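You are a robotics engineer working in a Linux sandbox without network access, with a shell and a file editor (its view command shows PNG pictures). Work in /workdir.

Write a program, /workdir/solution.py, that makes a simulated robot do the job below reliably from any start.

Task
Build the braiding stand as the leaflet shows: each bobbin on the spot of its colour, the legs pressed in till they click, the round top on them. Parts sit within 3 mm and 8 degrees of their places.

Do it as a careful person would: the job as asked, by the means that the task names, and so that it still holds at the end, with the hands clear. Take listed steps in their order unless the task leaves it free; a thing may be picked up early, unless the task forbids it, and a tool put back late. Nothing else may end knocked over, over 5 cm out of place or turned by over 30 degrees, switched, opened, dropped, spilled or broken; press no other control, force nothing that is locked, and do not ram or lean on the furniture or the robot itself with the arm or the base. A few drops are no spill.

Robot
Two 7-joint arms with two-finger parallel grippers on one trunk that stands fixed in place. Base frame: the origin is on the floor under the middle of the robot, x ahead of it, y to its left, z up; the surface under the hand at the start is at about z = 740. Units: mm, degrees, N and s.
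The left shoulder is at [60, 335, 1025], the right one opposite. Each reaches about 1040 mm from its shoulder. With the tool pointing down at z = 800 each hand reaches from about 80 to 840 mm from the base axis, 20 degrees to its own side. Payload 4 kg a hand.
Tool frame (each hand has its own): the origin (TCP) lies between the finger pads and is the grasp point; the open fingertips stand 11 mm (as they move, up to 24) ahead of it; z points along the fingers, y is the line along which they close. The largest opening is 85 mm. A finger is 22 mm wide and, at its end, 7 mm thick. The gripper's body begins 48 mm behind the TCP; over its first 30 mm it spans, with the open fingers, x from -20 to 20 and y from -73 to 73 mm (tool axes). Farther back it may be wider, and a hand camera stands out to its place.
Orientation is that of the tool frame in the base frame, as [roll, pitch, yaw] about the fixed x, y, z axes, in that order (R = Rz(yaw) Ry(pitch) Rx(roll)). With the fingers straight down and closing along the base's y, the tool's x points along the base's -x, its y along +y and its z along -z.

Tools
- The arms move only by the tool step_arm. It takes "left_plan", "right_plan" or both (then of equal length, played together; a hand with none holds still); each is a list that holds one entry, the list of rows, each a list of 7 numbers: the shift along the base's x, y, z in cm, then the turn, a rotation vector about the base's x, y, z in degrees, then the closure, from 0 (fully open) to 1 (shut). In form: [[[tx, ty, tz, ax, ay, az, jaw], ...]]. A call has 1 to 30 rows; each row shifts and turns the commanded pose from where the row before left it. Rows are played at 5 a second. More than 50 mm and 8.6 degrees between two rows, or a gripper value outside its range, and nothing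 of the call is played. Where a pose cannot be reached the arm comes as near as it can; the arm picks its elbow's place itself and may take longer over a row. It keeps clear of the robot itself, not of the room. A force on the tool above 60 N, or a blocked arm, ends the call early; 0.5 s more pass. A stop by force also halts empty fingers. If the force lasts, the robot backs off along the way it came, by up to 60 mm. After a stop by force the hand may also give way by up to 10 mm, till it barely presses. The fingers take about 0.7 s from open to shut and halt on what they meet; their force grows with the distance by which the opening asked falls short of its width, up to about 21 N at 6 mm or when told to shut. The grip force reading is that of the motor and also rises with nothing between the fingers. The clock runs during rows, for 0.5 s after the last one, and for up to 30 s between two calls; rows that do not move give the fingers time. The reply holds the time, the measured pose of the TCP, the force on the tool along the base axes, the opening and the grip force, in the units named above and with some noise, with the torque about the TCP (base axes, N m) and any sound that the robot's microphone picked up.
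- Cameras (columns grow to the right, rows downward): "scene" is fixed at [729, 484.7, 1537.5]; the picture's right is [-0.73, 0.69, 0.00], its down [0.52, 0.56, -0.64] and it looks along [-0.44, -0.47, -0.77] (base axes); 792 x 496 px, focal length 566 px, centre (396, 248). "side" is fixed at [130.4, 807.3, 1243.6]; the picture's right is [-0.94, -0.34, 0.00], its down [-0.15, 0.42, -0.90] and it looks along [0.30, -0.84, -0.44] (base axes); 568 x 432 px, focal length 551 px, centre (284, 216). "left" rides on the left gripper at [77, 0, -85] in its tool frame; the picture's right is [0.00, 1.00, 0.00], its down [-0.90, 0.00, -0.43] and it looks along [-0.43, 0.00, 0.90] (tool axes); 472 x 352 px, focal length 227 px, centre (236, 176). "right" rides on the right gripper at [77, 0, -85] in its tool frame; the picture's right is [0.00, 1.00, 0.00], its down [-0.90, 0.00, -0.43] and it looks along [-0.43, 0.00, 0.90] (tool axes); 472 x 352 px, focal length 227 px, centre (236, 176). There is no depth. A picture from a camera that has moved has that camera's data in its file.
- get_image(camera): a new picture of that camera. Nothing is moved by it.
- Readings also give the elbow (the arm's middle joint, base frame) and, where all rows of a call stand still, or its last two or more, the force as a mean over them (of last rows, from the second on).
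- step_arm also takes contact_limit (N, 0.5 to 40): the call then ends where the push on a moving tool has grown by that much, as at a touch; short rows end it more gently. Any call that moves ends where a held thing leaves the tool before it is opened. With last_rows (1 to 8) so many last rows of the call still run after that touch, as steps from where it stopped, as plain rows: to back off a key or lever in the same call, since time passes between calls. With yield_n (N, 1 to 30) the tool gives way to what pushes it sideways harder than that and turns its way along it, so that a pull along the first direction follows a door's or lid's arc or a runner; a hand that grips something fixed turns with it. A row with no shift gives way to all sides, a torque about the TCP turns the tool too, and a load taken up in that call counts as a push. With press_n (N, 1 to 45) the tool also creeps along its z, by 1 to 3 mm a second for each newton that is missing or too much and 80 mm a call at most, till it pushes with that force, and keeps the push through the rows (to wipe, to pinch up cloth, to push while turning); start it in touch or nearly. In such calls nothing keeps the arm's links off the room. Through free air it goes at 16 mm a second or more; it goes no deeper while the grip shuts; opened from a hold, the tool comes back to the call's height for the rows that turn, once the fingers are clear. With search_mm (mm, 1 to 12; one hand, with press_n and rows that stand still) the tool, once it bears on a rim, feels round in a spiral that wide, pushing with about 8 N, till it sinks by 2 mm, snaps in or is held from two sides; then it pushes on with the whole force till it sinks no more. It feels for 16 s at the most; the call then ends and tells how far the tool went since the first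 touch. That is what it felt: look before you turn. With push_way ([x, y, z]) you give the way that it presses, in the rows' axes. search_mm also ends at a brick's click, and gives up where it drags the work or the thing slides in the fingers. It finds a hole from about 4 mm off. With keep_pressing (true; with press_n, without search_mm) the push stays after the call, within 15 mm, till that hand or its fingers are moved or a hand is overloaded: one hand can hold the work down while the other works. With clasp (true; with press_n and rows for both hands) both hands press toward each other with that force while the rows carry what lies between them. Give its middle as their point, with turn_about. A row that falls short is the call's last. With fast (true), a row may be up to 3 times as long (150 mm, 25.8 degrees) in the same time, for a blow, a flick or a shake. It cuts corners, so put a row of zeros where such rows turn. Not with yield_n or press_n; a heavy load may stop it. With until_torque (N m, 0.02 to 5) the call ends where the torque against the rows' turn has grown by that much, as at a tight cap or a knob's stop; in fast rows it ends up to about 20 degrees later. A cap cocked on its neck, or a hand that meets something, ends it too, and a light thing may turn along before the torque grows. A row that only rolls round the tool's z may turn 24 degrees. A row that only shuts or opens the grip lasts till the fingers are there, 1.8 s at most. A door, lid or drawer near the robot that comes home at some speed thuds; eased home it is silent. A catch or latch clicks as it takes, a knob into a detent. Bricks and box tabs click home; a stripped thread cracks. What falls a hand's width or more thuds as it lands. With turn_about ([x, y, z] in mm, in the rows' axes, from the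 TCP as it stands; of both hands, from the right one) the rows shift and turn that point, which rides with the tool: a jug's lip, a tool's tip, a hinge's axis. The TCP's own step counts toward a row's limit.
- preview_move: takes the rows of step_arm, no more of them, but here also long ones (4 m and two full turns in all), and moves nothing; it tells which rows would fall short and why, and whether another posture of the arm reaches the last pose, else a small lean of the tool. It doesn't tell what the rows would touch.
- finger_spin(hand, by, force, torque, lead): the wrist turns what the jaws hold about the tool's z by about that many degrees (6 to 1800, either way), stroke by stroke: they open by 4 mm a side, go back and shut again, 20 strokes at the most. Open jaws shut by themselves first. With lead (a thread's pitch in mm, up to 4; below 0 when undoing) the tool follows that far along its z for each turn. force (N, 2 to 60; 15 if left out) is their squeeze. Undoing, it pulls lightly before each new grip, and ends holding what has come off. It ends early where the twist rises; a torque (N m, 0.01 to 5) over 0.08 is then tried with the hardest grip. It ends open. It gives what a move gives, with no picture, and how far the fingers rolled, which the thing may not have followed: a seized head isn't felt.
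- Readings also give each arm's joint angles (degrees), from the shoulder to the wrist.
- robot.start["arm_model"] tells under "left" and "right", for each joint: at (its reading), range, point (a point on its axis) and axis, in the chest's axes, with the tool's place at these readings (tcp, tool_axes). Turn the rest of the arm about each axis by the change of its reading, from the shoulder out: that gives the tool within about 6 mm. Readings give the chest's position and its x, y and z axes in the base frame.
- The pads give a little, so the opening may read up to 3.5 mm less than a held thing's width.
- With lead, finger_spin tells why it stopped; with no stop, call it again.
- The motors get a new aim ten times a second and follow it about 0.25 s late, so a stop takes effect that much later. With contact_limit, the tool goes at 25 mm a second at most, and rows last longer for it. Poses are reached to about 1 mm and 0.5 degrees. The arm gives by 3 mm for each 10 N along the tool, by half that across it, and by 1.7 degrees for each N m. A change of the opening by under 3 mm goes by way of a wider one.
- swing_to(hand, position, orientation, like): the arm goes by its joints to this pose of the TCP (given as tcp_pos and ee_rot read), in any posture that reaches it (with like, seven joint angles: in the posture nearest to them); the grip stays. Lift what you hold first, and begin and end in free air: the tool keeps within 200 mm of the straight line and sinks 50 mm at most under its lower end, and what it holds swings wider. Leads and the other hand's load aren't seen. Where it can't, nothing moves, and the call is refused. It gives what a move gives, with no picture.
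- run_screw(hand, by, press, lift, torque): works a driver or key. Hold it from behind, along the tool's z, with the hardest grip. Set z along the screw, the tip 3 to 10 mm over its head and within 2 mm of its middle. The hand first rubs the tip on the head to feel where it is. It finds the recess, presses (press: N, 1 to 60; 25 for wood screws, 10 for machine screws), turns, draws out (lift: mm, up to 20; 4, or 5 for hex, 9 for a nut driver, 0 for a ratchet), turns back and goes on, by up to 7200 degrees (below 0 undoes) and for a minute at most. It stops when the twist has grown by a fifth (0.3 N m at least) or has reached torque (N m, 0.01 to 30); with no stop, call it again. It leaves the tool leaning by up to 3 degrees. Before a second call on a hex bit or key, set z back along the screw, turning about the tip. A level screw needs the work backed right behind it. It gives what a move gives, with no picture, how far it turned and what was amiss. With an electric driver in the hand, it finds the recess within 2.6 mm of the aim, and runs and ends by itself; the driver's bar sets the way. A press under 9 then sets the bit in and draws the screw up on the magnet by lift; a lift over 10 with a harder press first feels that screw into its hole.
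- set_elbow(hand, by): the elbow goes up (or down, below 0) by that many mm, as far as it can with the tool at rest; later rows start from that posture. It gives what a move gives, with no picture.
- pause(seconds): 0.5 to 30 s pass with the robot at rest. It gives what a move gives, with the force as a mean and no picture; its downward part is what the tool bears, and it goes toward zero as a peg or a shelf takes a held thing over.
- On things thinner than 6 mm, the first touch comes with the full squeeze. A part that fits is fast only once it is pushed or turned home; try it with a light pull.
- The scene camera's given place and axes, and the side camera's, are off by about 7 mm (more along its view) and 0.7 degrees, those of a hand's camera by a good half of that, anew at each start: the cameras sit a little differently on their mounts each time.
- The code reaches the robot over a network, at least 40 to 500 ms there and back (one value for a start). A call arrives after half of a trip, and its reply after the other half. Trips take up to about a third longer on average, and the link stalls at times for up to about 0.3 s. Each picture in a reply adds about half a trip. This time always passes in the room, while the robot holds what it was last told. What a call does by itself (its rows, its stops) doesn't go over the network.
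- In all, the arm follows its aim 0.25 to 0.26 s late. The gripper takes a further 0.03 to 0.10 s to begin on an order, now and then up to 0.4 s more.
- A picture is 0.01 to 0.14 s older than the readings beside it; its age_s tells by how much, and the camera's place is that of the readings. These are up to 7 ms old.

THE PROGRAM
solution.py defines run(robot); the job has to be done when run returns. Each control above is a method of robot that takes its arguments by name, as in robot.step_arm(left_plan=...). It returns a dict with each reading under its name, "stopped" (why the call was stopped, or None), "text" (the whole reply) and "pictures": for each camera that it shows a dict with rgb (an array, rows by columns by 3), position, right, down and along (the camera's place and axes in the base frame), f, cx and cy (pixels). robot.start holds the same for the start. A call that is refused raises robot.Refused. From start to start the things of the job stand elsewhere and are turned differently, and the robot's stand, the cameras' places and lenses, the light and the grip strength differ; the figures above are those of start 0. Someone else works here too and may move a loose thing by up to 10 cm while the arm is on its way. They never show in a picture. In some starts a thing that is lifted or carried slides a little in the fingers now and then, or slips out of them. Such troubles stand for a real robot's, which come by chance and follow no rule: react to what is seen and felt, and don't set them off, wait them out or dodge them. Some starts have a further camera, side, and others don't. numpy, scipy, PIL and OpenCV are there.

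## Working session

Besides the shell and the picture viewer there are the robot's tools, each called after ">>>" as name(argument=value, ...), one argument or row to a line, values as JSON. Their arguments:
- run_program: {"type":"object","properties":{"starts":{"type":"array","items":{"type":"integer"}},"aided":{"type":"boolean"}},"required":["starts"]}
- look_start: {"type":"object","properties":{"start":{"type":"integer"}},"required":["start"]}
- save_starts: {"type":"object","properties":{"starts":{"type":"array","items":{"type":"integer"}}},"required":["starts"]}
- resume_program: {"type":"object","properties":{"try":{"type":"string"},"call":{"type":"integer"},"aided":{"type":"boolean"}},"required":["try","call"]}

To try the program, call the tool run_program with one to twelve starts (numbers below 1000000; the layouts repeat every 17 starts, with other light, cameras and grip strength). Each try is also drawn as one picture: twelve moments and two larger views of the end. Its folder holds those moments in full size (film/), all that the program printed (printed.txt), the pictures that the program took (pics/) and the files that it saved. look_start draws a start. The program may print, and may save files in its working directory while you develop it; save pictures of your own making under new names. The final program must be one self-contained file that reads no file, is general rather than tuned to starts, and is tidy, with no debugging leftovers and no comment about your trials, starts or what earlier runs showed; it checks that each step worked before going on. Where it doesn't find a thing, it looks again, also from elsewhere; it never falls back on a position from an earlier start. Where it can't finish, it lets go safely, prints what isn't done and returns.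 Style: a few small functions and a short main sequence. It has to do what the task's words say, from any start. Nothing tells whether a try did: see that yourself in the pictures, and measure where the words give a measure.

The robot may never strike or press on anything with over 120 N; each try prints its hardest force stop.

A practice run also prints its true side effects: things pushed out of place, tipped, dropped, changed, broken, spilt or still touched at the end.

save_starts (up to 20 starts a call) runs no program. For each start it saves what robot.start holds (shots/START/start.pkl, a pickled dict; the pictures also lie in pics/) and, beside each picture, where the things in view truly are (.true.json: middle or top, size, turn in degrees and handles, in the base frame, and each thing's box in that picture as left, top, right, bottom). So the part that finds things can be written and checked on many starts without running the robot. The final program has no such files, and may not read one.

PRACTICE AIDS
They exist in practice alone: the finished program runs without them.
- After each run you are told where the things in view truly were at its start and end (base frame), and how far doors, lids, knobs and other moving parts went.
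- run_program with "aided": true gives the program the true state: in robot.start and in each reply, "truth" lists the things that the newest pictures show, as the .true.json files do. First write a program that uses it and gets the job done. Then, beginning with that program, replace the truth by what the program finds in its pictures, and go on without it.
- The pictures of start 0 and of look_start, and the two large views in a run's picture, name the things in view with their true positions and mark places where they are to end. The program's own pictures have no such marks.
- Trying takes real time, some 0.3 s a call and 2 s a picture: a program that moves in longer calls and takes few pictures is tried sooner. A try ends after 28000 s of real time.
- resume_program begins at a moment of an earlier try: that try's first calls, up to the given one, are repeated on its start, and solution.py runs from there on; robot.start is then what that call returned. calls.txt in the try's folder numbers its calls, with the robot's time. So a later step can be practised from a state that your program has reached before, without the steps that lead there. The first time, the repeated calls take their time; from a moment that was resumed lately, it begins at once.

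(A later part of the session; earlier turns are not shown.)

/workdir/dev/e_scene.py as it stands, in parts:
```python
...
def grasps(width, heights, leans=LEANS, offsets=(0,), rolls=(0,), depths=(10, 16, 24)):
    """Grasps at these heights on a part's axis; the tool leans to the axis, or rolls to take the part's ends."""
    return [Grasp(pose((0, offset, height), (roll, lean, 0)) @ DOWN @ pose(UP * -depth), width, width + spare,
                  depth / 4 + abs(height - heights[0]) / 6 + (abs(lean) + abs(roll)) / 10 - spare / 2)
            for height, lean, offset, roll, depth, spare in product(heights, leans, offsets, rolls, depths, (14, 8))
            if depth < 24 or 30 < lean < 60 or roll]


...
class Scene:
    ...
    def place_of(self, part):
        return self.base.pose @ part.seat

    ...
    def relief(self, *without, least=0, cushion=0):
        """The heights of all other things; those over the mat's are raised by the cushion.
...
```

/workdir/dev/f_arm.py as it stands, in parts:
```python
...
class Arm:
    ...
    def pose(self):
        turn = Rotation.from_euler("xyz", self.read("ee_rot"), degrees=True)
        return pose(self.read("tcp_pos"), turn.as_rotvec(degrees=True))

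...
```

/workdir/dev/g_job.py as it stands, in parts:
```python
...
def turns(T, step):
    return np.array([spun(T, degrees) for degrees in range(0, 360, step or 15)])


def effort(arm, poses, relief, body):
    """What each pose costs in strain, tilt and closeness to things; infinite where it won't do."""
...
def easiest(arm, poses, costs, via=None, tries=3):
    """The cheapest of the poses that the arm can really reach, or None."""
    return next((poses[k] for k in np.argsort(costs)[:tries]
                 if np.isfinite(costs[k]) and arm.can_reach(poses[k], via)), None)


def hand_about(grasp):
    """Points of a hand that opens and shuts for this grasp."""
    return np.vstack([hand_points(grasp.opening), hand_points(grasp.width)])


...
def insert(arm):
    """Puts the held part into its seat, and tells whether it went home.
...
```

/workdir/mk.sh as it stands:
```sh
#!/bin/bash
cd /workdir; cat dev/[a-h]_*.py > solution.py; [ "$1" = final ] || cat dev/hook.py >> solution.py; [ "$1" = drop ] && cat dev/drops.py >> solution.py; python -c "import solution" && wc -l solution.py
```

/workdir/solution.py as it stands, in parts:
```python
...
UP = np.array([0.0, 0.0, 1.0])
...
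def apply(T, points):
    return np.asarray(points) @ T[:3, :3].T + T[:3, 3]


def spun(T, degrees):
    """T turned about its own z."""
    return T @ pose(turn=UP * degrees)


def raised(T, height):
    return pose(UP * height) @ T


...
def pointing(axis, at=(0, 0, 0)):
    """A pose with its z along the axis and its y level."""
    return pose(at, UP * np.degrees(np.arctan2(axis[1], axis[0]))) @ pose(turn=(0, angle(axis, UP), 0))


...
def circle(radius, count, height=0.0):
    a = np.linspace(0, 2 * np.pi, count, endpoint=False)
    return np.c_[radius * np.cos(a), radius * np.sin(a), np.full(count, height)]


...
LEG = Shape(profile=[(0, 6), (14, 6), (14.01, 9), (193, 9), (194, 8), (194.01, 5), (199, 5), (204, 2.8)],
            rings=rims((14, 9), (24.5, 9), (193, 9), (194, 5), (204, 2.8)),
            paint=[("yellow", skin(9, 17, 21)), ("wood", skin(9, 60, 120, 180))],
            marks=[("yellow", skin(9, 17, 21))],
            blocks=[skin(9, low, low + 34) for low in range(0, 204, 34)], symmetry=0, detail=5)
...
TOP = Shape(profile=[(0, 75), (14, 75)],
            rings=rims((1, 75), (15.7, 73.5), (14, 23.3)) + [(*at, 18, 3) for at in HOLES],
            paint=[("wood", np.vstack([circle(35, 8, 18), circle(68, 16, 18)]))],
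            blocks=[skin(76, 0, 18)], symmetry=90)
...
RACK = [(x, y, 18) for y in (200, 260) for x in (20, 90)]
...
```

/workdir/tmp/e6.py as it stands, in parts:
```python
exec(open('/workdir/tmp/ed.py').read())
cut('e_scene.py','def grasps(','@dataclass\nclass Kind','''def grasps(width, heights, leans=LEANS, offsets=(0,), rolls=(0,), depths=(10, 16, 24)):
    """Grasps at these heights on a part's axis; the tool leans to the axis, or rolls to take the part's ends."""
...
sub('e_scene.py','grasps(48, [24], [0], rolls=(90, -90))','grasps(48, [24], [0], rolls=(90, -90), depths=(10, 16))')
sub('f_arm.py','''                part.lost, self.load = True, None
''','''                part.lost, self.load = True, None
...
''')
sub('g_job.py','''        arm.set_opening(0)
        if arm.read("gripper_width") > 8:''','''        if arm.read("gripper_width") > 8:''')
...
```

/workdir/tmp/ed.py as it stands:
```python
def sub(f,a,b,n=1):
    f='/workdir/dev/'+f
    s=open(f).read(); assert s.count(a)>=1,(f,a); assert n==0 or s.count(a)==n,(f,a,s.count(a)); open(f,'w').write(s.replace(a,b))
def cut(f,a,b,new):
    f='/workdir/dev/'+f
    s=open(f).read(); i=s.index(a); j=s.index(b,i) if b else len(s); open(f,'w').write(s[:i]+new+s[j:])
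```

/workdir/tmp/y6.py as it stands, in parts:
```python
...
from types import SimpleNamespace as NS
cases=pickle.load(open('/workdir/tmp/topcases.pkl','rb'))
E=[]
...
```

```bash
cd /workdir && sed -n 480,900p solution.py
```

```text
@dataclass(eq=False)
class Thing:
    name: str
    shape: Shape
    kind: Kind = None
    seat: np.ndarray = None     # where it is to end, in the frame of the stand's base
    pose: np.ndarray = None     # where it last was
    missed: np.ndarray = None   # the tool's pose at a grasp that has just failed
    lost: bool = True           # it has to be looked for
    clicked: bool = False
    done: bool = False

    @property
    def middle(self):
        return apply(self.pose, self.shape.middle)

    def variants(self):
        """Other poses that look much like the thing's own."""
        if self.shape is BASE:
            return [spun(self.pose, turn) for turn in range(-6, 7, 2)]
        if self.shape is TOP:
            return [spun(self.pose, turn) for turn in range(-45, 45, 3)]
        tilts = np.array([1, 2, 3]) * (1.5 if self.shape is LEG else 10)
        return [moved(self.pose, turn=tilt * self.pose[:3, :3] @ way, about=self.shape.middle)
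                for tilt in tilts for way in circle(1, 8)]


class Relief:
    """The heights of what stands on the table."""

    def __init__(self, blocks, floor):
        heights = draw_heights(np.zeros((1000, 700), np.float32), blocks, self.cells)
        self.heights = {0: np.maximum(heights, np.float32(floor))}

    @staticmethod
    def cells(points):
        return np.clip((points[..., :2] + (300, 1000)) / 2, 0, (699, 999))

    def under(self, points, margin=0):
        """The greatest height within the margin of each point."""
        if margin not in self.heights:
            disc = cv2.getStructuringElement(cv2.MORPH_ELLIPSE, (margin + 1, margin + 1))
            self.heights[margin] = cv2.dilate(self.heights[0], disc)
        column, row = np.moveaxis(self.cells(points).round().astype(int), -1, 0)
        return self.heights[margin][row, column]

    def bridge(self, place, way, along):
        """The slope, and the height at the place, of a rod that comes to rest over these distances from it."""
        slopes = np.linspace(-0.7, 0.7, 41).round(3)
        levels = (self.under(place + along[:, None] * way, 2) - slopes[:, None] * along).max(1)
        lowest = np.argmin(levels + slopes * along.mean())
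        return slopes[lowest], levels[lowest]

    def overlap(self, poses, body, margin):
        """How deep the body's points reach into the relief at each of the poses."""
        points = body @ poses[:, :3, :3].transpose(0, 2, 1) + poses[:, None, :3, 3]
        return (self.under(points, margin) - points[..., 2]).max(1)


class Scene:
    def __init__(self):
        self.base, self.board = Thing("base", BASE), Thing("board", BOARD)
        self.leaflet = Thing("leaflet", LEAFLET)
        self.weight = Thing("counterweight", WEIGHT, WEIGHT_KIND, pose(UP * 12))
        self.bobbins = [Thing(f"{colour} bobbin", bobbin_shape(colour), BOBBIN_KIND, pose((*at, BASE_TOP)))
                        for colour, at in SPOTS.items()]
        self.legs = [Thing(f"leg {n}", LEG, LEG_KIND) for n in range(1, 5)]
        self.top = Thing("round top", TOP, TOP_KIND, pose(UP * 200))
        self.things = [self.base, self.board, self.leaflet, self.top, *self.legs, *self.bobbins, self.weight]

    @property
    def parts(self):
        """In the leaflet's order."""
        return [self.weight, *self.bobbins, *self.legs, self.top]

    def to_do(self):
        return [part for part in self.parts if not part.done]

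    def place_of(self, part):
        return self.base.pose @ part.seat

    def blocks(self, *without):
        return [apply(thing.pose, block) for thing in self.things
                if thing.pose is not None and thing not in without for block in thing.shape.blocks]

    def relief(self, *without, least=0, cushion=0):
        """The heights of all other things; those over the mat's are raised by the cushion.

        As long as the tall things aren't found, they are taken to stand everywhere.
        """
        if self.board.lost or self.leaflet.lost:
            return Relief([], TABLE_Z + 275)
        table = self.board.pose[2, 3]
        return Relief([block + UP * cushion * (block[:, 2].max() > table + MAT_TOP + 5)
                       for block in self.blocks(*without)], table + least)

    def move(self, thing, T):
        """Notes where a thing is; what has been built goes with the base."""
        thing.pose, thing.lost = T, False
        for part in self.parts:
            if part.done:
                part.pose = self.place_of(part)

    def prepare(self, views, thing):
        blocks = self.blocks(thing, self.board)
        for view in views:
            view.prepare(blocks)

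    def confirm(self, thing, views):
        """Looks for a thing where it was thought to be, and tells whether it is there."""
        self.prepare(views, thing)
        T, score = self.refine(thing, views)
        if score < PLAIN:
            T, score = steady((T, score), self.refine(replace(thing, pose=T), views), 0.03)
        thing.lost = score < SEEN
        if not thing.lost:
            self.move(thing, T)
        return not thing.lost

    def review(self, views, part):
        """Notes whether the part's loose neighbours have been moved, as far as the pictures show them."""
        for thing in [self.base, self.top, self.weight, *self.bobbins]:
            if thing is not part and not thing.done:
                self.prepare(views, thing)
                in_sight = max(view.pixels(apply(thing.pose, thing.shape.hull))[1].mean() for view in views)
                if in_sight > 0.4 and likeness(thing.shape, thing.pose, views, slack=2)[0] < GLIMPSED:
                    T, score = self.find(thing, views)
                    thing.lost = True
                    if score > SURE:
                        self.move(thing, T)

    def refine(self, thing, views):
        """The pose near the thing's own that suits the pictures, and its likeness."""
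        shape, T = thing.shape, thing.pose
        if shape is BASE:
            return steady(search(shape, views, [T], (0, 0, 0), 3, (2, 2, 0.5, 0.05, 0.05, 1)),
                          search(shape, views, thing.variants(), (12, 12, 0), 3, FLAT))
        others = search(shape, views, thing.variants(), (9, 9, 6), 3, FREE)
        return others if shape is TOP else steady(search(shape, views, [T], (9, 9, 6), 3, FREE), others)

    def find(self, thing, views):
        """The thing's likeliest pose anywhere in the pictures, and its likeness."""
        self.prepare(views, thing)
        others, best = self.relief(thing, self.top), (None, 0)

        def has_room(T):
            middle = apply(T, thing.shape.middle)
            return not thing.kind or others.under(middle) < middle[2] + 6

        for guesses, extent, step in self.hunches(thing, views):
            guesses = list(filter(has_room, guesses))
            if guesses:
                T, score = search(thing.shape, views, guesses, (*extent, 0), step, FREE if thing.kind else FLAT)
                if score > best[1] and has_room(T):
                    best = T, score
            if best[1] > PLAIN:
                break
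        if thing.kind and best[1]:
            best = self.refine(replace(thing, pose=best[0]), views)
        return (self.top_end_up(thing, best[0]), best[1]) if thing in self.bobbins and best[1] else best

    def hunches(self, thing, views):
        """Poses at which to seek a thing, the likeliest kind first; how far round them; in which steps."""
        places = box((150, -950, TABLE_Z + 28), (1000, 950, TABLE_Z + 28), 5)
        is_near = (abs(places[:, :2]) <= (850, 650)).all(1)
        near, far = places[is_near], places[~is_near]
        if thing is self.base:
            yield [pose((*place[:2], TABLE_Z + MAT_TOP), UP * turn) @ pose((70, 0, 0))
                   for place in patches("red", views, near) for turn in range(0, 360, 6)], (18, 18), 6
        elif thing is self.board:
            yield [spun(raised(self.base.pose, -MAT_TOP), turn) for turn in range(-35, 36, 5)], (140, 140), 12
        elif thing is self.leaflet:
            yield [pose((680, 0, TABLE_Z), UP * turn) for turn in range(-35, 36, 5)], (220, 300), 16
        elif thing is self.top:
            yield [self.place_of(thing)], (20, 20), 4
            yield [raised(self.board.pose, height) for height in (24, MAT_TOP, 0)], (225, 450), 9
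        else:
            tilts = np.vstack([circle(0, 1), circle(6, 8), circle(12, 16)])
            yield [self.board.pose @ pose(hole, tilt) for hole in RACK for tilt in tilts if thing in self.legs], (4, 4), 4
            yield [] if thing.seat is None else [self.place_of(thing)], (12, 12), 4
            for region in (near, near + 20 * UP, near + 42 * UP, far - 10 * UP):
                yield self.rests(thing, views, region), (12, 12), 4

    def rests(self, part, views, places):
        """The ways in which a small part can stand, lie or lean at those places where its colour shows."""
        colour, painted = part.shape.paint[0]
        (radius, _, length), height = part.shape.hull.max(0), painted[:, 2].mean()
        ground, props = self.relief(*self.parts, self.leaflet), self.relief(part, self.top, self.leaflet, *self.legs)
        poses = []
        for place in patches(colour, views, places[self.relief(part, self.top).under(places) < places[:, 2] + 6]):
            levels = np.unique(ground.under(place + circle(15, 6)))
            poses += [pose((*place[:2], level)) for level in levels]
            for way in circle(1, 72 if part.shape is LEG else 18):
                leaning = props.bridge(place, way, np.linspace(0, length, 40) - height)
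                for slope, level in {leaning, *((0, level) for level in levels)}:
                    axis = unit(way + slope * UP)
                    poses.append(pointing(axis, (*place[:2], level + radius * np.hypot(1, slope)) - height * axis))
        return poses

    def top_end_up(self, bobbin, T):
        """A bobbin's ends look alike. Its top is the upper end, else as before, else away from the board."""
        middle = bobbin.shape.middle
        outward = self.board.pose[:3, :3] @ (apply(inv(self.board.pose) @ T, middle) / (*BOARD_HALF, np.inf)) ** 9
        top = unit(outward) if bobbin.pose is None else bobbin.pose[:3, 2]
        return T if T[:3, 2] @ (top + 2 * UP) > 0 else moved(T, turn=180 * T[:3, 1], about=middle)

    def settled(self, part):
        """The part's pose with its y level; made upright or level, and set on the ground, if it nearly is."""
        height, axis = part.kind.held, part.pose[:3, 2]
        held = apply(part.pose, UP * height)
        if angle(axis, UP) < 10:
            axis = UP
        elif abs(axis[2]) < 0.05:
            axis = unit(axis * (1, 1, 0))
        T = pointing(axis, held - height * axis)
        gap = self.relief(*self.parts).under(held) - apply(T, part.shape.hull)[:, 2].min()
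        return raised(T, gap) if abs(gap) < 5 else T

    def in_place(self, part):
        """Whether the part is seen down in its seat, which leaves it less play than is allowed."""
        off, doubt = inv(self.place_of(part)) @ part.pose, max(part.kind.entry / 2, 5)
        shift = apply(off, part.shape.middle) - part.shape.middle
        return norm(shift[:2]) < doubt and abs(shift[2]) < doubt and angle(off[:3, 2], UP) < 1.5 * doubt


# ---------------------------------------------------------------- moving an arm

def posture(side, poses):
    """The wrist's distance from the shoulder, its bend and its roll, with the elbow up."""
    y, z, at = np.moveaxis(poses[..., :3, 1:], -1, 0)
    span = at - 310 * z - (60, 335 * side, 1025)
    reach, way = norm(span, axis=-1, keepdims=True), unit(span)
    along = (421 ** 2 - 314 ** 2 + reach ** 2) / (2 * reach)
    elbow = along * way + np.sqrt(np.maximum(421 ** 2 - along ** 2, 0)) * unit(UP - way[..., 2:] * way)
    forearm = unit(span - elbow)
    hinge = np.cross(forearm, z)
    roll = np.arctan2((np.cross(y, hinge) * z).sum(-1), -(y * hinge).sum(-1))
    return reach[..., 0], np.degrees(np.arccos((forearm * z).sum(-1))), np.degrees(roll)


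def range_used(side, poses):
    """For each limit of the arm: 0 in an easy posture, 1 at the limit."""
    reach, bend, roll = posture(side, poses)
    return np.array([(reach - 640) / 80, (360 - reach) / 90, (bend - 95) / 17, (50 - bend) / 32,
                     (abs(roll) - 110) / 45]).clip(0)


def strain(side, poses):
    used = range_used(side, poses)
    return np.where(used.max(0) < 1, 2 * (used ** 2).sum(0), np.inf)


def between(A, B, twist=0.0, step=40, detour=0.0):
    """Even steps from A to B, which roll the tool the way round that comes nearest to twist."""
    swing = unit(np.cross(A[:3, 2], B[:3, 2])) * angle(A[:3, 2], B[:3, 2])
    roll = heading(inv(moved(A, turn=swing)) @ B)
    roll += 360 * round((twist - roll) / 360)
    shift = B[:3, 3] - A[:3, 3]
    t = np.linspace(0, 1, int(max(norm(shift) + detour, 5 * np.hypot(norm(swing), roll)) / step) + 2)[:, None]
    return pose(A[:3, 3] + t * shift, t * swing) @ pose(-A[:3, 3]) @ A @ pose(turn=t * roll * UP)


class Arm:
    def __init__(self, robot, name, scene):
        self.robot, self.name, self.scene = robot, name, scene
        self.side = 1 if name == "left" else -1
        self.reading, self.lens = robot.start, Lens()
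        self.opening = 85
        self.load = self.origin = None      # the part in the hand, and where it was taken from
        self.grasp = self.grip = None       # how it is held, and its pose in the tool frame

    def read(self, name):
        return self.reading[f"{self.name}_{name}"]

    @property
    def pose(self):
        turn = Rotation.from_euler("xyz", self.read("ee_rot"), degrees=True)
        return pose(self.read("tcp_pos"), turn.as_rotvec(degrees=True))

    @property
    def roll(self):
        return self.side * self.read("joint angles")[6]

    def call(self, control, **arguments):
        try:
            reply = getattr(self.robot, control)(**arguments)
        except self.robot.Refused as refusal:
            raise Trouble(f"{control} was refused: {refusal}") from refusal
        if self.load and self.load.shape is LEG and "snap" in reply["text"]:
            self.load.clicked = True
        return reply

    def plan(self, path):
        """The path as the rows of a call."""
        steps = [difference(A, B) for A, B in zip(path, path[1:])]
        rows = [[*(shift / 10).tolist(), *turn.tolist(), 1 - self.opening / 85] for shift, turn in steps]
        return {f"{self.name}_plan": [rows]}

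    def play(self, path, **options):
        """Moves along the path, as near to it as the arm can, and tells whether a touch ended the move."""
        for _ in range(12):
            path = [path[0], *(T for A, B in zip(path, path[1:]) for T in between(A, B)[1:])]
            played = path[:30] + path[:30][-1:]
            self.reading = self.call("step_arm", **self.plan(played), **options)
            self.check_load()
            if self.reading["stopped"] and not options:
                raise Trouble(self.reading["stopped"])
            short = re.search(r"out of reach.*?row (\d+)", self.reading["text"])
            last = min(int(short[1]), 29) if short else 29
            if short and norm(difference(self.pose, played[last])[0]) > 40:
                break
            if self.reading["stopped"] or len(path) <= last + 1:
                return bool(self.reading["stopped"])
            path = [self.pose, *path[last + 1:]]
        raise OutOfReach(f"the {self.name} hand doesn't reach that far")

    def check_load(self):
        part = self.load
        if part:
            part.pose = self.pose @ self.grip
            if "left the tool" in self.reading["text"] or self.read("gripper_width") < self.grasp.width - 7:
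                part.lost, self.load = True, None
                self.reading = self.call("step_arm", **self.plan([self.pose] * 4))      # lets the fingers shut
                raise Trouble(f"the {part.name} slipped out of the fingers")

    def go(self, T, **options):
        return self.play(between(self.pose, T), **options)

    def set_opening(self, width):
        self.opening = min(width, 85)
        self.play([self.pose] * 4)

    def press(self, force, **options):
        self.play([self.pose] * 6, press_n=force, push_way=[0, 0, -1], **options)

    def body(self):
        """Points of the hand and of what it holds, in the tool frame."""
        points = hand_points(self.read("gripper_width"))
        return np.vstack([points, apply(self.grip, self.load.shape.hull)]) if self.load else points

    def route(self, goal, start=None):
        """Paths up, across and down to the goal, straight or round a corner, whichever is least toil."""
        start = self.pose if start is None else start
        twist = posture(self.side, goal)[2] - posture(self.side, start)[2]
        low = self.load and not any(thing.lost for thing in self.scene.things)
        relief = self.scene.relief(self.load, least=MAT_TOP if low else 50, cushion=14 if self.load else 6)
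        a, b, body, best = start[:2, 3], goal[:2, 3], self.body(), (np.inf, None, 0)
        aside = np.vstack([circle(radius, 8) for radius in (60, 120, 220)])[:, :2]
        for corner in [a, *(centre + shift for centre in (a, (a + b) / 2, b) for shift in aside)]:
            marks = np.cumsum([0, norm(corner - a), norm(b - corner)])
            if marks[2] < best[0]:
                path = between(start, goal, twist, 12, marks[2] - norm(b - a))
                along = np.linspace(0, marks[2], len(path))
                path[:, :2, 3] = np.transpose([np.interp(along, marks, c) for c in zip(a, corner, b)])
                path[:, 2, 3] = self.heights(path[:, 2, 3], relief.overlap(path, body, 14) + 14, along)
                cost = self.toil(np.array([start, *path, goal])) * (1.12 if marks[1] else 1)
                if cost < best[0]:
                    best = cost, path, np.searchsorted(along, marks[1])
        _, path, bend = best
        stride = 2 if self.load else 3
        pieces = [[start, path[0]], [*path[:bend:stride], path[bend]], [*path[bend:-1:stride], path[-1]], [path[-1], goal]]
        return [piece for piece in pieces if np.abs(piece[-1] - piece[0]).max() > 0.01]

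    def heights(self, straight, rise, along):
        """Ramps over what is in the way. A load is kept low, so that it comes to no harm if it falls."""
        dip = 2 * np.minimum(along, along[::-1]) if self.load else 0
        return (straight + np.maximum(rise, -dip) - 1.5 * (abs(along - along[:, None]) - 20).clip(0)).max(1)

    def toil(self, path):
        """A path's length, and more for nearing the arm's limits, or for carrying high or near the edge."""
        steps = norm(np.diff(path[:, :3, 3], axis=0), axis=1)
        if self.load:
            at = apply(inv(self.scene.board.pose), (path[1:] @ self.grip)[:, :3, 3])
            steps *= 1 + ((at[:, 2] - MAT_TOP) / 45) ** 2
            steps *= 1 + (abs(at[:, :2]) - BOARD_HALF + 65).clip(0).sum(1) / 30
        return steps.sum() * (1 + 4 * norm((range_used(self.side, path).max(1) - 0.8).clip(0)))

    def travel(self, goal):
        for path in self.route(goal):
            self.play([self.pose, *path[1:]])

    def travel_toward(self, goal):
        with suppress(OutOfReach):
            self.travel(goal)

    def park(self):
        """Goes high up to its own side; there it unwinds its shoulder if that has twisted."""
        roll, place = np.clip(self.roll, -110, 110), pose((450, 560 * self.side, 1110)) @ DOWN
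        if norm(self.pose[:3, 3] - place[:3, 3]) > 10:
            self.travel_toward(spun(place, roll - posture(self.side, place)[2]))
        if self.twisted():
            with suppress(Trouble):
                self.reading = self.call("swing_to", hand=self.name, position=self.read("tcp_pos"),
                                         orientation=self.read("ee_rot"),
                                         like=[-30, 20, 0, 75, 0, 85, float(self.side * roll)])

    def twisted(self):
        return abs(self.read("joint angles")[2]) > 60

    def can_reach(self, goal, via=None):
        pieces = self.route(goal) if via is None else self.route(via) + self.route(goal, via)
        path = np.vstack([[self.pose], *(piece[1:] for piece in pieces), [goal]])
        path = path[np.linspace(0, len(path) - 1, min(len(path), 31)).round().astype(int)]
        return "short" not in self.call("preview_move", **self.plan(path))["text"]

    def aimed(self, target, distance, way, roll):
        """The pose, with the tool along way and this roll, whose camera sees the target from that far."""
        T = pointing(way)
        for _ in range(3):
            T[:3, 3] = target - T[:3, :3] @ (distance * np.array([-0.2, 0, 0.98]) + (77, 0, -85))
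            T = spun(T, roll - posture(self.side, T)[2])
        return T

    def look(self):
        picture = self.call("get_image", camera=self.name)["pictures"][self.name]
        boxes = hand_boxes(self.read("gripper_width"))[:7]
        return View(picture, self.lens, [apply(self.pose, box(*corners)) for corners in boxes])
```

```bash
cd /workdir && sed -n 900,1322p solution.py
```

```text
# ---------------------------------------------------------------- looking about

def call_on(arm, arms):
    """Parks the other arm, so that this one has the table to itself."""
    for each in arms:
        if each is not arm or arm.twisted():
            each.park()


def view_from(arm, target, distance, lean, roll):
    """A picture of the target, with the tool leaning forward and inward as given, clear of all things."""
    way = (lean[0], -arm.side * lean[1], -1)
    T = arm.aimed(target, distance, way, roll * np.sign(arm.roll))
    arm.travel_toward(raised(T, max(0, arm.scene.relief().overlap(T[None], arm.body(), 20)[0] + 20)))
    return arm.look()


def view_beside(arm, T):
    """A picture from a little to the side of this pose; with one from the pose, it tells distances."""
    aside = np.array([T @ pose((0, y, 0)) for y in (-70, 70)])
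    lifts = np.maximum(arm.scene.relief(least=50).overlap(aside, arm.body(), 14) + 20, 0)
    best = np.argmin(lifts + posture(arm.side, aside)[0] / 10 + 80 * norm(range_used(arm.side, aside), axis=0))
    arm.travel_toward(raised(aside[best], lifts[best]))
    return arm.look()


def sweep(arm, arms):
    """Pictures of this arm's half of the table."""
    call_on(arm, arms)
    return [view_from(arm, np.array([x, y * arm.side, TABLE_Z]), 420, (x / 3000, 0), 110)
            for x, y in ((330, 380), (620, 380), (620, 90), (330, 90))]


def circle_round(place, arms, arm=None, distance=350):
    """Pictures of one place from several sides; unless an arm is named, by the nearer one."""
    arm = arm or max(arms, key=lambda arm: arm.side * place[1])
    call_on(arm, arms)
    return [view_from(arm, np.array([*place[:2], TABLE_Z + MAT_TOP]), distance, lean, roll)
            for lean, roll in (((0.1, 0.45), 130), ((0.4, 0), 75), ((0, 0.1), 15), ((0.25, -0.15), 130))]


def tune(arm, views, guess):
    """Calibrates the arm's camera on pictures of the base, if they agree, and tells whether they do."""
    scene, before = arm.scene, arm.lens.mount
    scene.prepare(views, scene.base)
    T = calibrate(arm.lens, views, [search(BASE, [view], [guess], (18, 18, 0), 6, FLAT)[0] for view in views])
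    if min(likeness(BASE, T, [view])[0] for view in views) < SURE:
        arm.lens.mount = before
        return False
    arm.lens.cast = colour_cast(views, T)
    scene.move(scene.base, T)
    return True


def set_up(arm, arms):
    """Finds the base and calibrates the arm's camera on it from high up; gives the pictures taken."""
    scene = arm.scene
    for _ in range(3):
        views = sweep(arm, arms)
        T, score = max((scene.find(scene.base, [view]) for view in views), key=lambda pair: pair[1])
        if score > SEEN:
            views += circle_round(T[:3, 3], arms, arm)
            if tune(arm, views[-4:], T):
                return views
    raise Trouble(f"the {arm.name} camera doesn't find the base")


def locate(thing, arms, views=()):
    """Finds a thing in these pictures or near where it last was, else anywhere on the table."""
    scene, views = arms[0].scene, list(views) or circle_round(thing.middle, arms)
    for next_arm in [*arms, None]:
        T, score = scene.find(thing, views)
        if GLIMPSED < score < SURE:
            views += circle_round(apply(T, thing.shape.middle), arms)
            T, score = scene.find(thing, views)
        if score > (SURE if next_arm or thing is scene.base else SEEN):
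            return scene.move(thing, T)
        if next_arm:
            views += sweep(next_arm, arms)
    raise Trouble(f"the {thing.name} is nowhere to be seen")


def survey(scene, arms):
    """Finds all things; then it is safe to calibrate the cameras from close by as well."""
    taken = {arm: set_up(arm, arms) for arm in arms}
    for thing in scene.things:
        if thing.lost:
            locate(thing, arms, sum(taken.values(), []))
    for arm in arms[::-1]:
        tune(arm, taken[arm][-4:] + circle_round(scene.base.middle, arms, arm, 170), scene.base.pose)


def inspect(scene, arms):
    """Looks the stand over; a part that has left its place counts as not done."""
    views = circle_round(scene.base.middle, arms)
    if not scene.confirm(scene.base, views):
        locate(scene.base, arms, views)
    for part in [scene.weight, *scene.bobbins, scene.top]:
        part.done = scene.confirm(part, views)


# ---------------------------------------------------------------- choosing a grasp

def turns(T, step):
    return np.array([spun(T, degrees) for degrees in range(0, 360, step or 15)])


def effort(arm, poses, relief, body):
    """What each pose costs in strain, tilt and closeness to things; infinite where it won't do."""
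    tilt = np.degrees(np.arccos(-poses[:, 2, 2].clip(-1, 1)))
    cost = np.maximum(strain(arm.side, poses), strain(arm.side, raised(poses, 70))) + (tilt / 40) ** 2
    cost += abs(posture(arm.side, poses)[2] - arm.roll) / 400
    cost[(tilt > 60) | (abs(poses[:, 2, 1]) > 0.15)] = np.inf
    for margin, price in ((2, np.inf), (4, 4), (8, 2), (16, 1)):
        open_ = np.isfinite(cost)
        cost[open_] += np.where(relief.overlap(poses[open_], body, margin) > -1.5, price, 0)
    return cost


def easiest(arm, poses, costs, via=None, tries=3):
    """The cheapest of the poses that the arm can really reach, or None."""
    return next((poses[k] for k in np.argsort(costs)[:tries]
                 if np.isfinite(costs[k]) and arm.can_reach(poses[k], via)), None)


def hand_about(grasp):
    """Points of a hand that opens and shuts for this grasp."""
    return np.vstack([hand_points(grasp.opening), hand_points(grasp.width)])


def choose_grasp(part, goal, arms):
    """An arm, a grasp and the pose for it, with which the part can be brought to the goal; else None."""
    scene, plans = arms[0].scene, []
    relief, places = scene.relief(part), [turns(T, 0) for T in (scene.settled(part), goal)]
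    for arm, grasp in product(arms, part.kind.grasps):
        ends, body = [place @ grasp.pose for place in places], hand_about(grasp)
        costs = [effort(arm, poses, relief, body) for poses in ends]
        if part.missed is not None and norm(ends[0][0, :3, 3] - part.missed[:3, 3]) < 40:
            costs[0][abs(ends[0][:, :3, 1] @ part.missed[:3, 1]) > 0.9] = np.inf
        plans.append((grasp.cost + costs[0].min() + costs[1].min(), arm, grasp, ends, costs))
    tried = set()
    for cost, arm, grasp, ends, costs in sorted(plans, key=lambda plan: plan[0]):
        attitude = arm, grasp.pose[:3, :3].tobytes(), grasp.pose[1, 3] > 1
        if np.isfinite(cost) and attitude not in tried and len(tried) < 8:
            tried.add(attitude)
            call_on(arm, arms)
            start = easiest(arm, ends[0], costs[0])
            if start is not None and easiest(arm, ends[1], costs[1], via=start) is not None:
                return arm, grasp, start


def free_spots(part, arms):
    """Poses on the mat in which the part has room and is easy to take: standing, and lying for each arm."""
    scene, shape, found = arms[0].scene, part.shape, []
    relief, centres = scene.relief(part), grid(range(-120, 121, 20), range(-320, 321, 20), [MAT_TOP])
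    for lean, takers in {TOP: [], LEG: [(55, arms[:1]), (55, arms[1:])]}.get(shape, [(0, arms), (45, arms[:1]), (45, arms[1:])]):
        ways = [spun(pointing(way), 180) for way in (circle(1, 8) if lean else [UP])]
        spots = np.vstack([pose(centres - apply(T, shape.middle) * (1, 1, 0) - apply(T, shape.hull)[:, 2].min() * UP) @ T
                           for T in ways])
        ends = spots[:, :2, 3], spots[:, :2, 3] + 2 * shape.middle[2] * spots[:, :2, 2]
        spots = scene.board.pose @ spots[(np.abs(ends) < BOARD_HALF - 30).all((0, 2))]
        spots = spots[relief.overlap(spots, shape.hull, 16) < 3]
        grasp = grasps(part.kind.grasps[0].width, [part.kind.held], [lean])[-1]
        costs = np.min([effort(arm, spots @ grasp.pose, relief, hand_about(grasp)) for arm in takers], 0)
        costs += sum(relief.overlap(spots, shape.hull, margin) > 3 for margin in (30, 50, 80)) / 2
        distances = norm(spots[:, :3, 3] - part.pose[:3, 3], axis=1)
        costs += np.where(distances > 30, distances / 400, np.inf)
        if np.isfinite(costs).any():
            found.append((lean + costs.min(), spots[costs.argmin()]))
    return [spot for _, spot in sorted(found, key=lambda pair: pair[0])]


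# ---------------------------------------------------------------- handling a part

def aim(arm, part, planned):
    """Measures the part anew from two close places, and gives the pose for the grasp, set right by that."""
    scene = arm.scene
    grip = inv(scene.settled(part)) @ planned
    views = [view_beside(arm, raised(planned, 70))]
    arm.travel(raised(planned, 55))
    views.append(arm.look())
    if not scene.confirm(part, views):
        raise Trouble(f"the {part.name} isn't where it was")
    scene.review(views, part)
    T = scene.settled(part) @ grip
    if norm(difference(planned, T)[1]) > 12 or scene.relief(part).overlap(T[None], hand_about(arm.grasp), 0) > 1:
        raise Trouble(f"the {part.name} needs another grasp")
    return T


def pick(part, arm, grasp, planned):
    arm.grasp = grasp
    arm.set_opening(grasp.opening)
    T = aim(arm, part, planned)
    arm.go(raised(T, 40))
    if arm.go(T, contact_limit=4):
        arm.go(raised(arm.pose, 1))
    part.lost, part.missed = True, T
    if norm(difference(arm.pose, T)[0]) > 6:
        raise Trouble(f"the hand doesn't get to the {part.name}")
    arm.set_opening(0)
    if abs(arm.read("gripper_width") - grasp.width) > 5.5:
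        raise Trouble(f"the fingers didn't close on the {part.name}")
    arm.origin = part.pose if part.shape is TOP else arm.scene.settled(part)
    arm.load, arm.grip, part.missed = part, inv(arm.pose) @ arm.origin, None
    arm.scene.move(part, arm.origin)
    if part.shape is not LEG:
        check_grip(arm, first=True)
    arm.go(raised(arm.pose, 15))


def check_grip(arm, first=False):
    """Measures how the part sits in the fingers; gives the picture.

    One picture tells little of distance. So at first the part's height is taken as known,
    and later it is taken to slide downward rather than to the side.
    """
    part, view, tool = arm.load, arm.look(), arm.pose
    arm.scene.prepare([view], part)
    axes = np.transpose([np.cross(tool[:3, 1], UP), tool[:3, 1], UP])
    spread = (1.5, 1.5, 0.3, 0.5, 0.5, 3) if first else (0.5, 0.7, 3, 0.5, 0.3, 2)
    guesses = part.variants() if part.shape is TOP else [part.pose]
    near = search(part.shape, [view], guesses, (2, 2, 0) if first else (0, 0, 8), 2, spread, axes)
    sight = unit(part.middle - view.eye)
    nudged = search(part.shape, [view], [part.pose], (4, 2, 0), 2, (1.5, 1.5, 0.3, 0.5, 0.5, 0.5),
                    np.transpose([np.cross(tool[:3, 1], sight), tool[:3, 1], sight]))
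    swung = [raised(tool @ pose(turn=(0, turn, 0)) @ arm.grip, -18) for turn in range(-24, 25, 2)]
    aside = 0 if part.shape is LEG else 8
    far = search(part.shape, [view], swung, (aside, 0, 24), 2, (0.3 + aside / 3, 2, 3, 1, 2, 1), axes)
    T, score = steady(steady(near, nudged, 0.12), far, 0.17)
    if score > SEEN:
        part.pose, arm.grip = T, inv(tool) @ T
    return view


def over(arm, goal, height):
    """The tool's pose, with the least turn, that holds the part this high over the goal."""
    step = arm.load.shape.symmetry or 0.01
    return raised(spun(goal, step * round(heading(inv(goal) @ arm.load.pose) / step)), height) @ inv(arm.grip)


def roomy_pose(arm, goal):
    """The tool's pose that holds the part at the goal, turned so that the hand has room there."""
    part = arm.load
    poses = turns(goal, part.shape.symmetry) @ inv(arm.grip)
    end = easiest(arm, poses, effort(arm, raised(poses, 3), arm.scene.relief(part), hand_about(arm.grasp)), tries=10)
    if end is None:
        raise Trouble(f"there is no room for the hand that sets the {part.name} down")
    return end


def check_base(arm):
    """Measures the held part and the base in one picture."""
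    if not arm.scene.confirm(arm.scene.base, [check_grip(arm)]):
        raise Trouble("the base isn't where it was")


def pass_base(arm):
    """The top hides the base from straight above; so it is held to one side for a look at the base."""
    poses = raised(turns(arm.scene.place_of(arm.load), 0), 40) @ inv(arm.grip) @ pose((0, 4.5 * arm.grip[1, 3], 0))
    costs = effort(arm, poses, arm.scene.relief(arm.load), arm.body())
    arm.travel_toward(poses[np.argmin(costs + norm(poses[:, :3, 3] - arm.pose[:3, 3], axis=1) / 200)])
    check_base(arm)


def line_up(arm):
    """Brings the held part just over its place, steering by the pictures, or till it touches."""
    part, scene = arm.load, arm.scene
    check = check_grip if part is scene.top else check_base
    if part is scene.top:
        pass_base(arm)
    arm.travel(raised(roomy_pose(arm, scene.place_of(part)), part.kind.entry + 30))
    check(arm)
    for share in (1, 0.8, 0.6, 0.6):
        shift, turn = difference(arm.pose, over(arm, scene.place_of(part), part.kind.entry + 7))
        if arm.go(moved(arm.pose, share * shift, share * turn), contact_limit=4):
            break
        check(arm)
        shift, turn = difference(part.pose, over(arm, scene.place_of(part), 0) @ arm.grip)
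        if norm(shift[:2]) < 0.9 and norm(turn[:2]) < 2 and abs(turn[2]) < 0.9:
            break


def lower(arm, goal):
    """Lowers the held part till it bears, feeling for the way in if it stops early; tells whether it is in."""
    part = arm.load

    def is_in():
        return part.clicked or part.pose[2, 3] - goal[2, 3] < part.kind.entry / 2

    if not part.clicked:
        arm.go(raised(arm.pose, goal[2, 3] - part.pose[2, 3] - 12), contact_limit=9)
    if not is_in():
        arm.press(8, search_mm=4)
    return is_in()


def insert(arm):
    """Puts the held part into its seat, and tells whether it went home.

    A leg is pressed till it clicks; where no click is heard, a light pull tells whether it is fast.
    """
    part = arm.load
    line_up(arm)
    is_in = lower(arm, arm.scene.place_of(part))
    if part.shape is not LEG:
        return is_in
    if is_in and not part.clicked:
        arm.press(18)
    if not part.clicked:
        part.clicked = arm.go(raised(arm.pose, 12), contact_limit=4.5)
    return part.clicked


def let_go(arm):
    """Opens the fingers a little, and takes the hand up and away."""
    arm.load = None
    arm.set_opening(arm.grasp.opening)
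    arm.go(raised(arm.pose, 65))


def set_down(arm, goal):
    arm.travel(raised(roomy_pose(arm, goal), 20))
    lower(arm, goal)
    let_go(arm)


def empty_hand(arm, arms):
    """After trouble, what the hand holds goes back or onto the mat, or else straight down till it bears."""
    if arm.load and not arm.load.clicked:
        arm.load.lost = True
        for goal in sorted([arm.origin, *free_spots(arm.load, arms)], key=lambda T: not upright(T)):
            with suppress(Trouble):
                if arm.load:
                    set_down(arm, goal)
    if arm.opening == 0:
        arm.load = None
        if arm.read("gripper_width") > 8:
            arm.go(raised(arm.pose, TABLE_Z - arm.pose[2, 3]), contact_limit=4)
        let_go(arm)


# ---------------------------------------------------------------- the job

def rearrange(part, scene, arms):
    """Brings a part that is in an awkward place to where it is easier to take."""
    for spot in free_spots(part, arms):
        plan = (upright(spot) or not upright(part.pose)) and choose_grasp(part, spot, arms)
        if plan:
            pick(part, *plan)
            return set_down(plan[0], spot)
    part.lost, part.missed = True, None
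    raise Trouble(f"no hand can bring the {part.name} to its place")


def fit_in(part, scene, arms):
    """One go at taking a part and putting it in its seat."""
    plan = choose_grasp(part, scene.place_of(part), arms)
    if not plan:
        rearrange(part, scene, arms)
        raise Trouble(f"the {part.name} had to be moved first")
    arm = plan[0]
    pick(part, *plan)
    if not any(insert(arm) for _ in range(3)):
        raise Trouble(f"the {part.name} doesn't go into its place")
    let_go(arm)
    if part.shape is not LEG:
        views = [arm.look(), view_beside(arm, arm.pose)]
        if not (scene.confirm(part, views) and scene.in_place(part)):
            scene.base.lost = part.lost = True
            raise Trouble(f"the {part.name} isn't seen in its place")


def install(part, scene, arms):
    """Tries till the part is in its seat, or till the same trouble keeps coming up."""
    troubles = []
    while not part.done:
        try:
            for arm in arms:
                empty_hand(arm, arms)
            for thing in (scene.base, part):
                if thing.lost and not thing.clicked:
                    locate(thing, arms)
            if not (part.clicked if part.shape is LEG else scene.in_place(part)):
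                fit_in(part, scene, arms)
            part.done, part.lost, part.pose = True, False, scene.place_of(part)
        except Trouble as trouble:
            troubles.append(str(trouble))
            if troubles.count(str(trouble)) == 5 or len(troubles) == 15:
                raise
            print(f"Trying again: {trouble}.")


def share_out_holes(scene):
    """The leg nearest to the base goes to the farthest hole, so that none is carried over another."""
    way = np.mean([leg.middle for leg in scene.legs], 0) - scene.base.middle
    scene.legs.sort(key=lambda leg: leg.middle @ way)
    seats = sorted((pose((*hole, 6)) for hole in HOLES), key=lambda seat: (scene.base.pose @ seat)[:3, 3] @ way)
    for leg, seat in zip(scene.legs, seats):
        leg.seat = seat


def run(robot):
    scene = Scene()
    arms = [Arm(robot, name, scene) for name in ("right", "left")]
    try:
        survey(scene, arms)
        share_out_holes(scene)
        for _ in range(3):
            for part in scene.to_do():
                install(part, scene, arms)
            inspect(scene, arms)
            if not scene.to_do():
                break
    except Trouble as trouble:
        print(f"Giving up: {trouble}.")
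    for arm in arms:
        with suppress(Trouble):
            empty_hand(arm, arms)
            arm.park()
    left = ", ".join(part.name for part in scene.to_do())
    print(f"Not in place: {left}." if left else "The braiding stand is built.")
```

```bash
cd /workdir && cp solution.py tmp/solution_before_tidy.py && cat > tmp/tidy.py <<'EOF'
import sys
sys.path.insert(0, '/workdir/tmp')
from ed import sub
sub('e_scene.py',
'''            for height, lean, offset, roll, depth, spare in product(heights, leans, offsets, rolls, depths, (14, 8))
''',
'''            for height, lean, offset, roll, depth in product(heights, leans, offsets, rolls, depths)
            for spare in (14, 8)
''')
sub('e_scene.py',
'''            tilts = np.vstack([circle(0, 1), circle(6, 8), circle(12, 16)])
            yield [self.board.pose @ pose(hole, tilt) for hole in RACK for tilt in tilts if thing in self.legs], (4, 4), 4
''',
'''            if thing in self.legs:
                tilts = np.vstack([circle(0, 1), circle(6, 8), circle(12, 16)])
                yield [self.board.pose @ pose(hole, tilt) for hole in RACK for tilt in tilts], (4, 4), 4
''')
sub('e_scene.py',
'''        ground, props = self.relief(*self.parts, self.leaflet), self.relief(part, self.top, self.leaflet, *self.legs)
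''',
'''        ground = self.relief(*self.parts, self.leaflet)
        props = self.relief(part, self.top, self.leaflet, *self.legs)
''')
sub('f_arm.py',
'''        pieces = [[start, path[0]], [*path[:bend:stride], path[bend]], [*path[bend:-1:stride], path[-1]], [path[-1], goal]]
''',
'''        pieces = [[start, path[0]], [*path[:bend:stride], path[bend]],
                  [*path[bend:-1:stride], path[-1]], [path[-1], goal]]
''')
sub('g_job.py',
'''    for lean, takers in {TOP: [], LEG: [(55, arms[:1]), (55, arms[1:])]}.get(shape, [(0, arms), (45, arms[:1]), (45, arms[1:])]):
        ways = [spun(pointing(way), 180) for way in (circle(1, 8) if lean else [UP])]
        spots = np.vstack([pose(centres - apply(T, shape.middle) * (1, 1, 0) - apply(T, shape.hull)[:, 2].min() * UP) @ T
                           for T in ways])
''',
'''    lying = [(55 if shape is LEG else 45, [arm]) for arm in arms]
    for lean, takers in {TOP: [], LEG: lying}.get(shape, [(0, arms), *lying]):
        ways = [spun(pointing(way), 180) for way in (circle(1, 8) if lean else [UP])]
        feet = [apply(T, shape.middle) * (1, 1, 0) + apply(T, shape.hull)[:, 2].min() * UP for T in ways]
        spots = np.vstack([pose(centres - foot) @ T for T, foot in zip(ways, feet)])
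''')
sub('g_job.py',
'''    poses = raised(turns(arm.scene.place_of(arm.load), 0), 40) @ inv(arm.grip) @ pose((0, 4.5 * arm.grip[1, 3], 0))
''',
'''    aside = pose((0, 4.5 * arm.grip[1, 3], 0))
    poses = raised(turns(arm.scene.place_of(arm.load), 0), 40) @ inv(arm.grip) @ aside
''') if False else None
EOF
python tmp/tidy.py; sed -n 246,252p dev/g_job.py; awk 'length>115 {print FILENAME": "FNR": "length": "$0}' dev/[a-g]_*.py
```

```text
    """The tool's pose that holds the part at the goal, turned so that the hand has room there."""
    part = arm.load
    poses = turns(goal, part.shape.symmetry) @ inv(arm.grip)
    end = easiest(arm, poses, effort(arm, raised(poses, 3), arm.scene.relief(part), hand_about(arm.grasp)), tries=10)
    if end is None:
        raise Trouble(f"there is no room for the hand that sets the {part.name} down")
    return end
dev/g_job.py: 249: 117:     end = easiest(arm, poses, effort(arm, raised(poses, 3), arm.scene.relief(part), hand_about(arm.grasp)), tries=10)
```

```bash
cd /workdir && cat > tmp/tidy2.py <<'EOF'
import sys
sys.path.insert(0, '/workdir/tmp')
from ed import sub
sub('g_job.py',
'''    end = easiest(arm, poses, effort(arm, raised(poses, 3), arm.scene.relief(part), hand_about(arm.grasp)), tries=10)
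''',
'''    costs = effort(arm, raised(poses, 3), arm.scene.relief(part), hand_about(arm.grasp))
    end = easiest(arm, poses, costs, tries=10)
''')
EOF
python tmp/tidy2.py && ./mk.sh final && diff tmp/solution_before_tidy.py solution.py; python -m pyflakes solution.py 2>&1 | head; grep -n -i -E "truth|open\(|pickle|imwrite|start [0-9]|trial|debug" solution.py; md5sum solution.py; cp solution.py tmp/solution_final_v1.py
```

```text
1328 solution.py
464c464,465
<             for height, lean, offset, roll, depth, spare in product(heights, leans, offsets, rolls, depths, (14, 8))
---
>             for height, lean, offset, roll, depth in product(heights, leans, offsets, rolls, depths)
>             for spare in (14, 8)
659,660c660,662
<             tilts = np.vstack([circle(0, 1), circle(6, 8), circle(12, 16)])
<             yield [self.board.pose @ pose(hole, tilt) for hole in RACK for tilt in tilts if thing in self.legs], (4, 4), 4
---
>             if thing in self.legs:
>                 tilts = np.vstack([circle(0, 1), circle(6, 8), circle(12, 16)])
>                 yield [self.board.pose @ pose(hole, tilt) for hole in RACK for tilt in tilts], (4, 4), 4
669c671,672
<         ground, props = self.relief(*self.parts, self.leaflet), self.relief(part, self.top, self.leaflet, *self.legs)
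---
>         ground = self.relief(*self.parts, self.leaflet)
>         props = self.relief(part, self.top, self.leaflet, *self.legs)
842c845,846
<         pieces = [[start, path[0]], [*path[:bend:stride], path[bend]], [*path[bend:-1:stride], path[-1]], [path[-1], goal]]
---
>         pieces = [[start, path[0]], [*path[:bend:stride], path[bend]],
>                   [*path[bend:-1:stride], path[-1]], [path[-1], goal]]
1056c1060,1061
<     for lean, takers in {TOP: [], LEG: [(55, arms[:1]), (55, arms[1:])]}.get(shape, [(0, arms), (45, arms[:1]), (45, arms[1:])]):
---
>     lying = [(55 if shape is LEG else 45, [arm]) for arm in arms]
>     for lean, takers in {TOP: [], LEG: lying}.get(shape, [(0, arms), *lying]):
1058,1059c1063,1064
<         spots = np.vstack([pose(centres - apply(T, shape.middle) * (1, 1, 0) - apply(T, shape.hull)[:, 2].min() * UP) @ T
<                            for T in ways])
---
>         feet = [apply(T, shape.middle) * (1, 1, 0) + apply(T, shape.hull)[:, 2].min() * UP for T in ways]
>         spots = np.vstack([pose(centres - foot) @ T for T, foot in zip(ways, feet)])
1146c1151,1152
<     end = easiest(arm, poses, effort(arm, raised(poses, 3), arm.scene.relief(part), hand_about(arm.grasp)), tries=10)
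---
>     costs = effort(arm, raised(poses, 3), arm.scene.relief(part), hand_about(arm.grasp))
>     end = easiest(arm, poses, costs, tries=10)
python3.13: No module named pyflakes
fb6a3dc5e4f7597efed636e7b22be40d  solution.py
```

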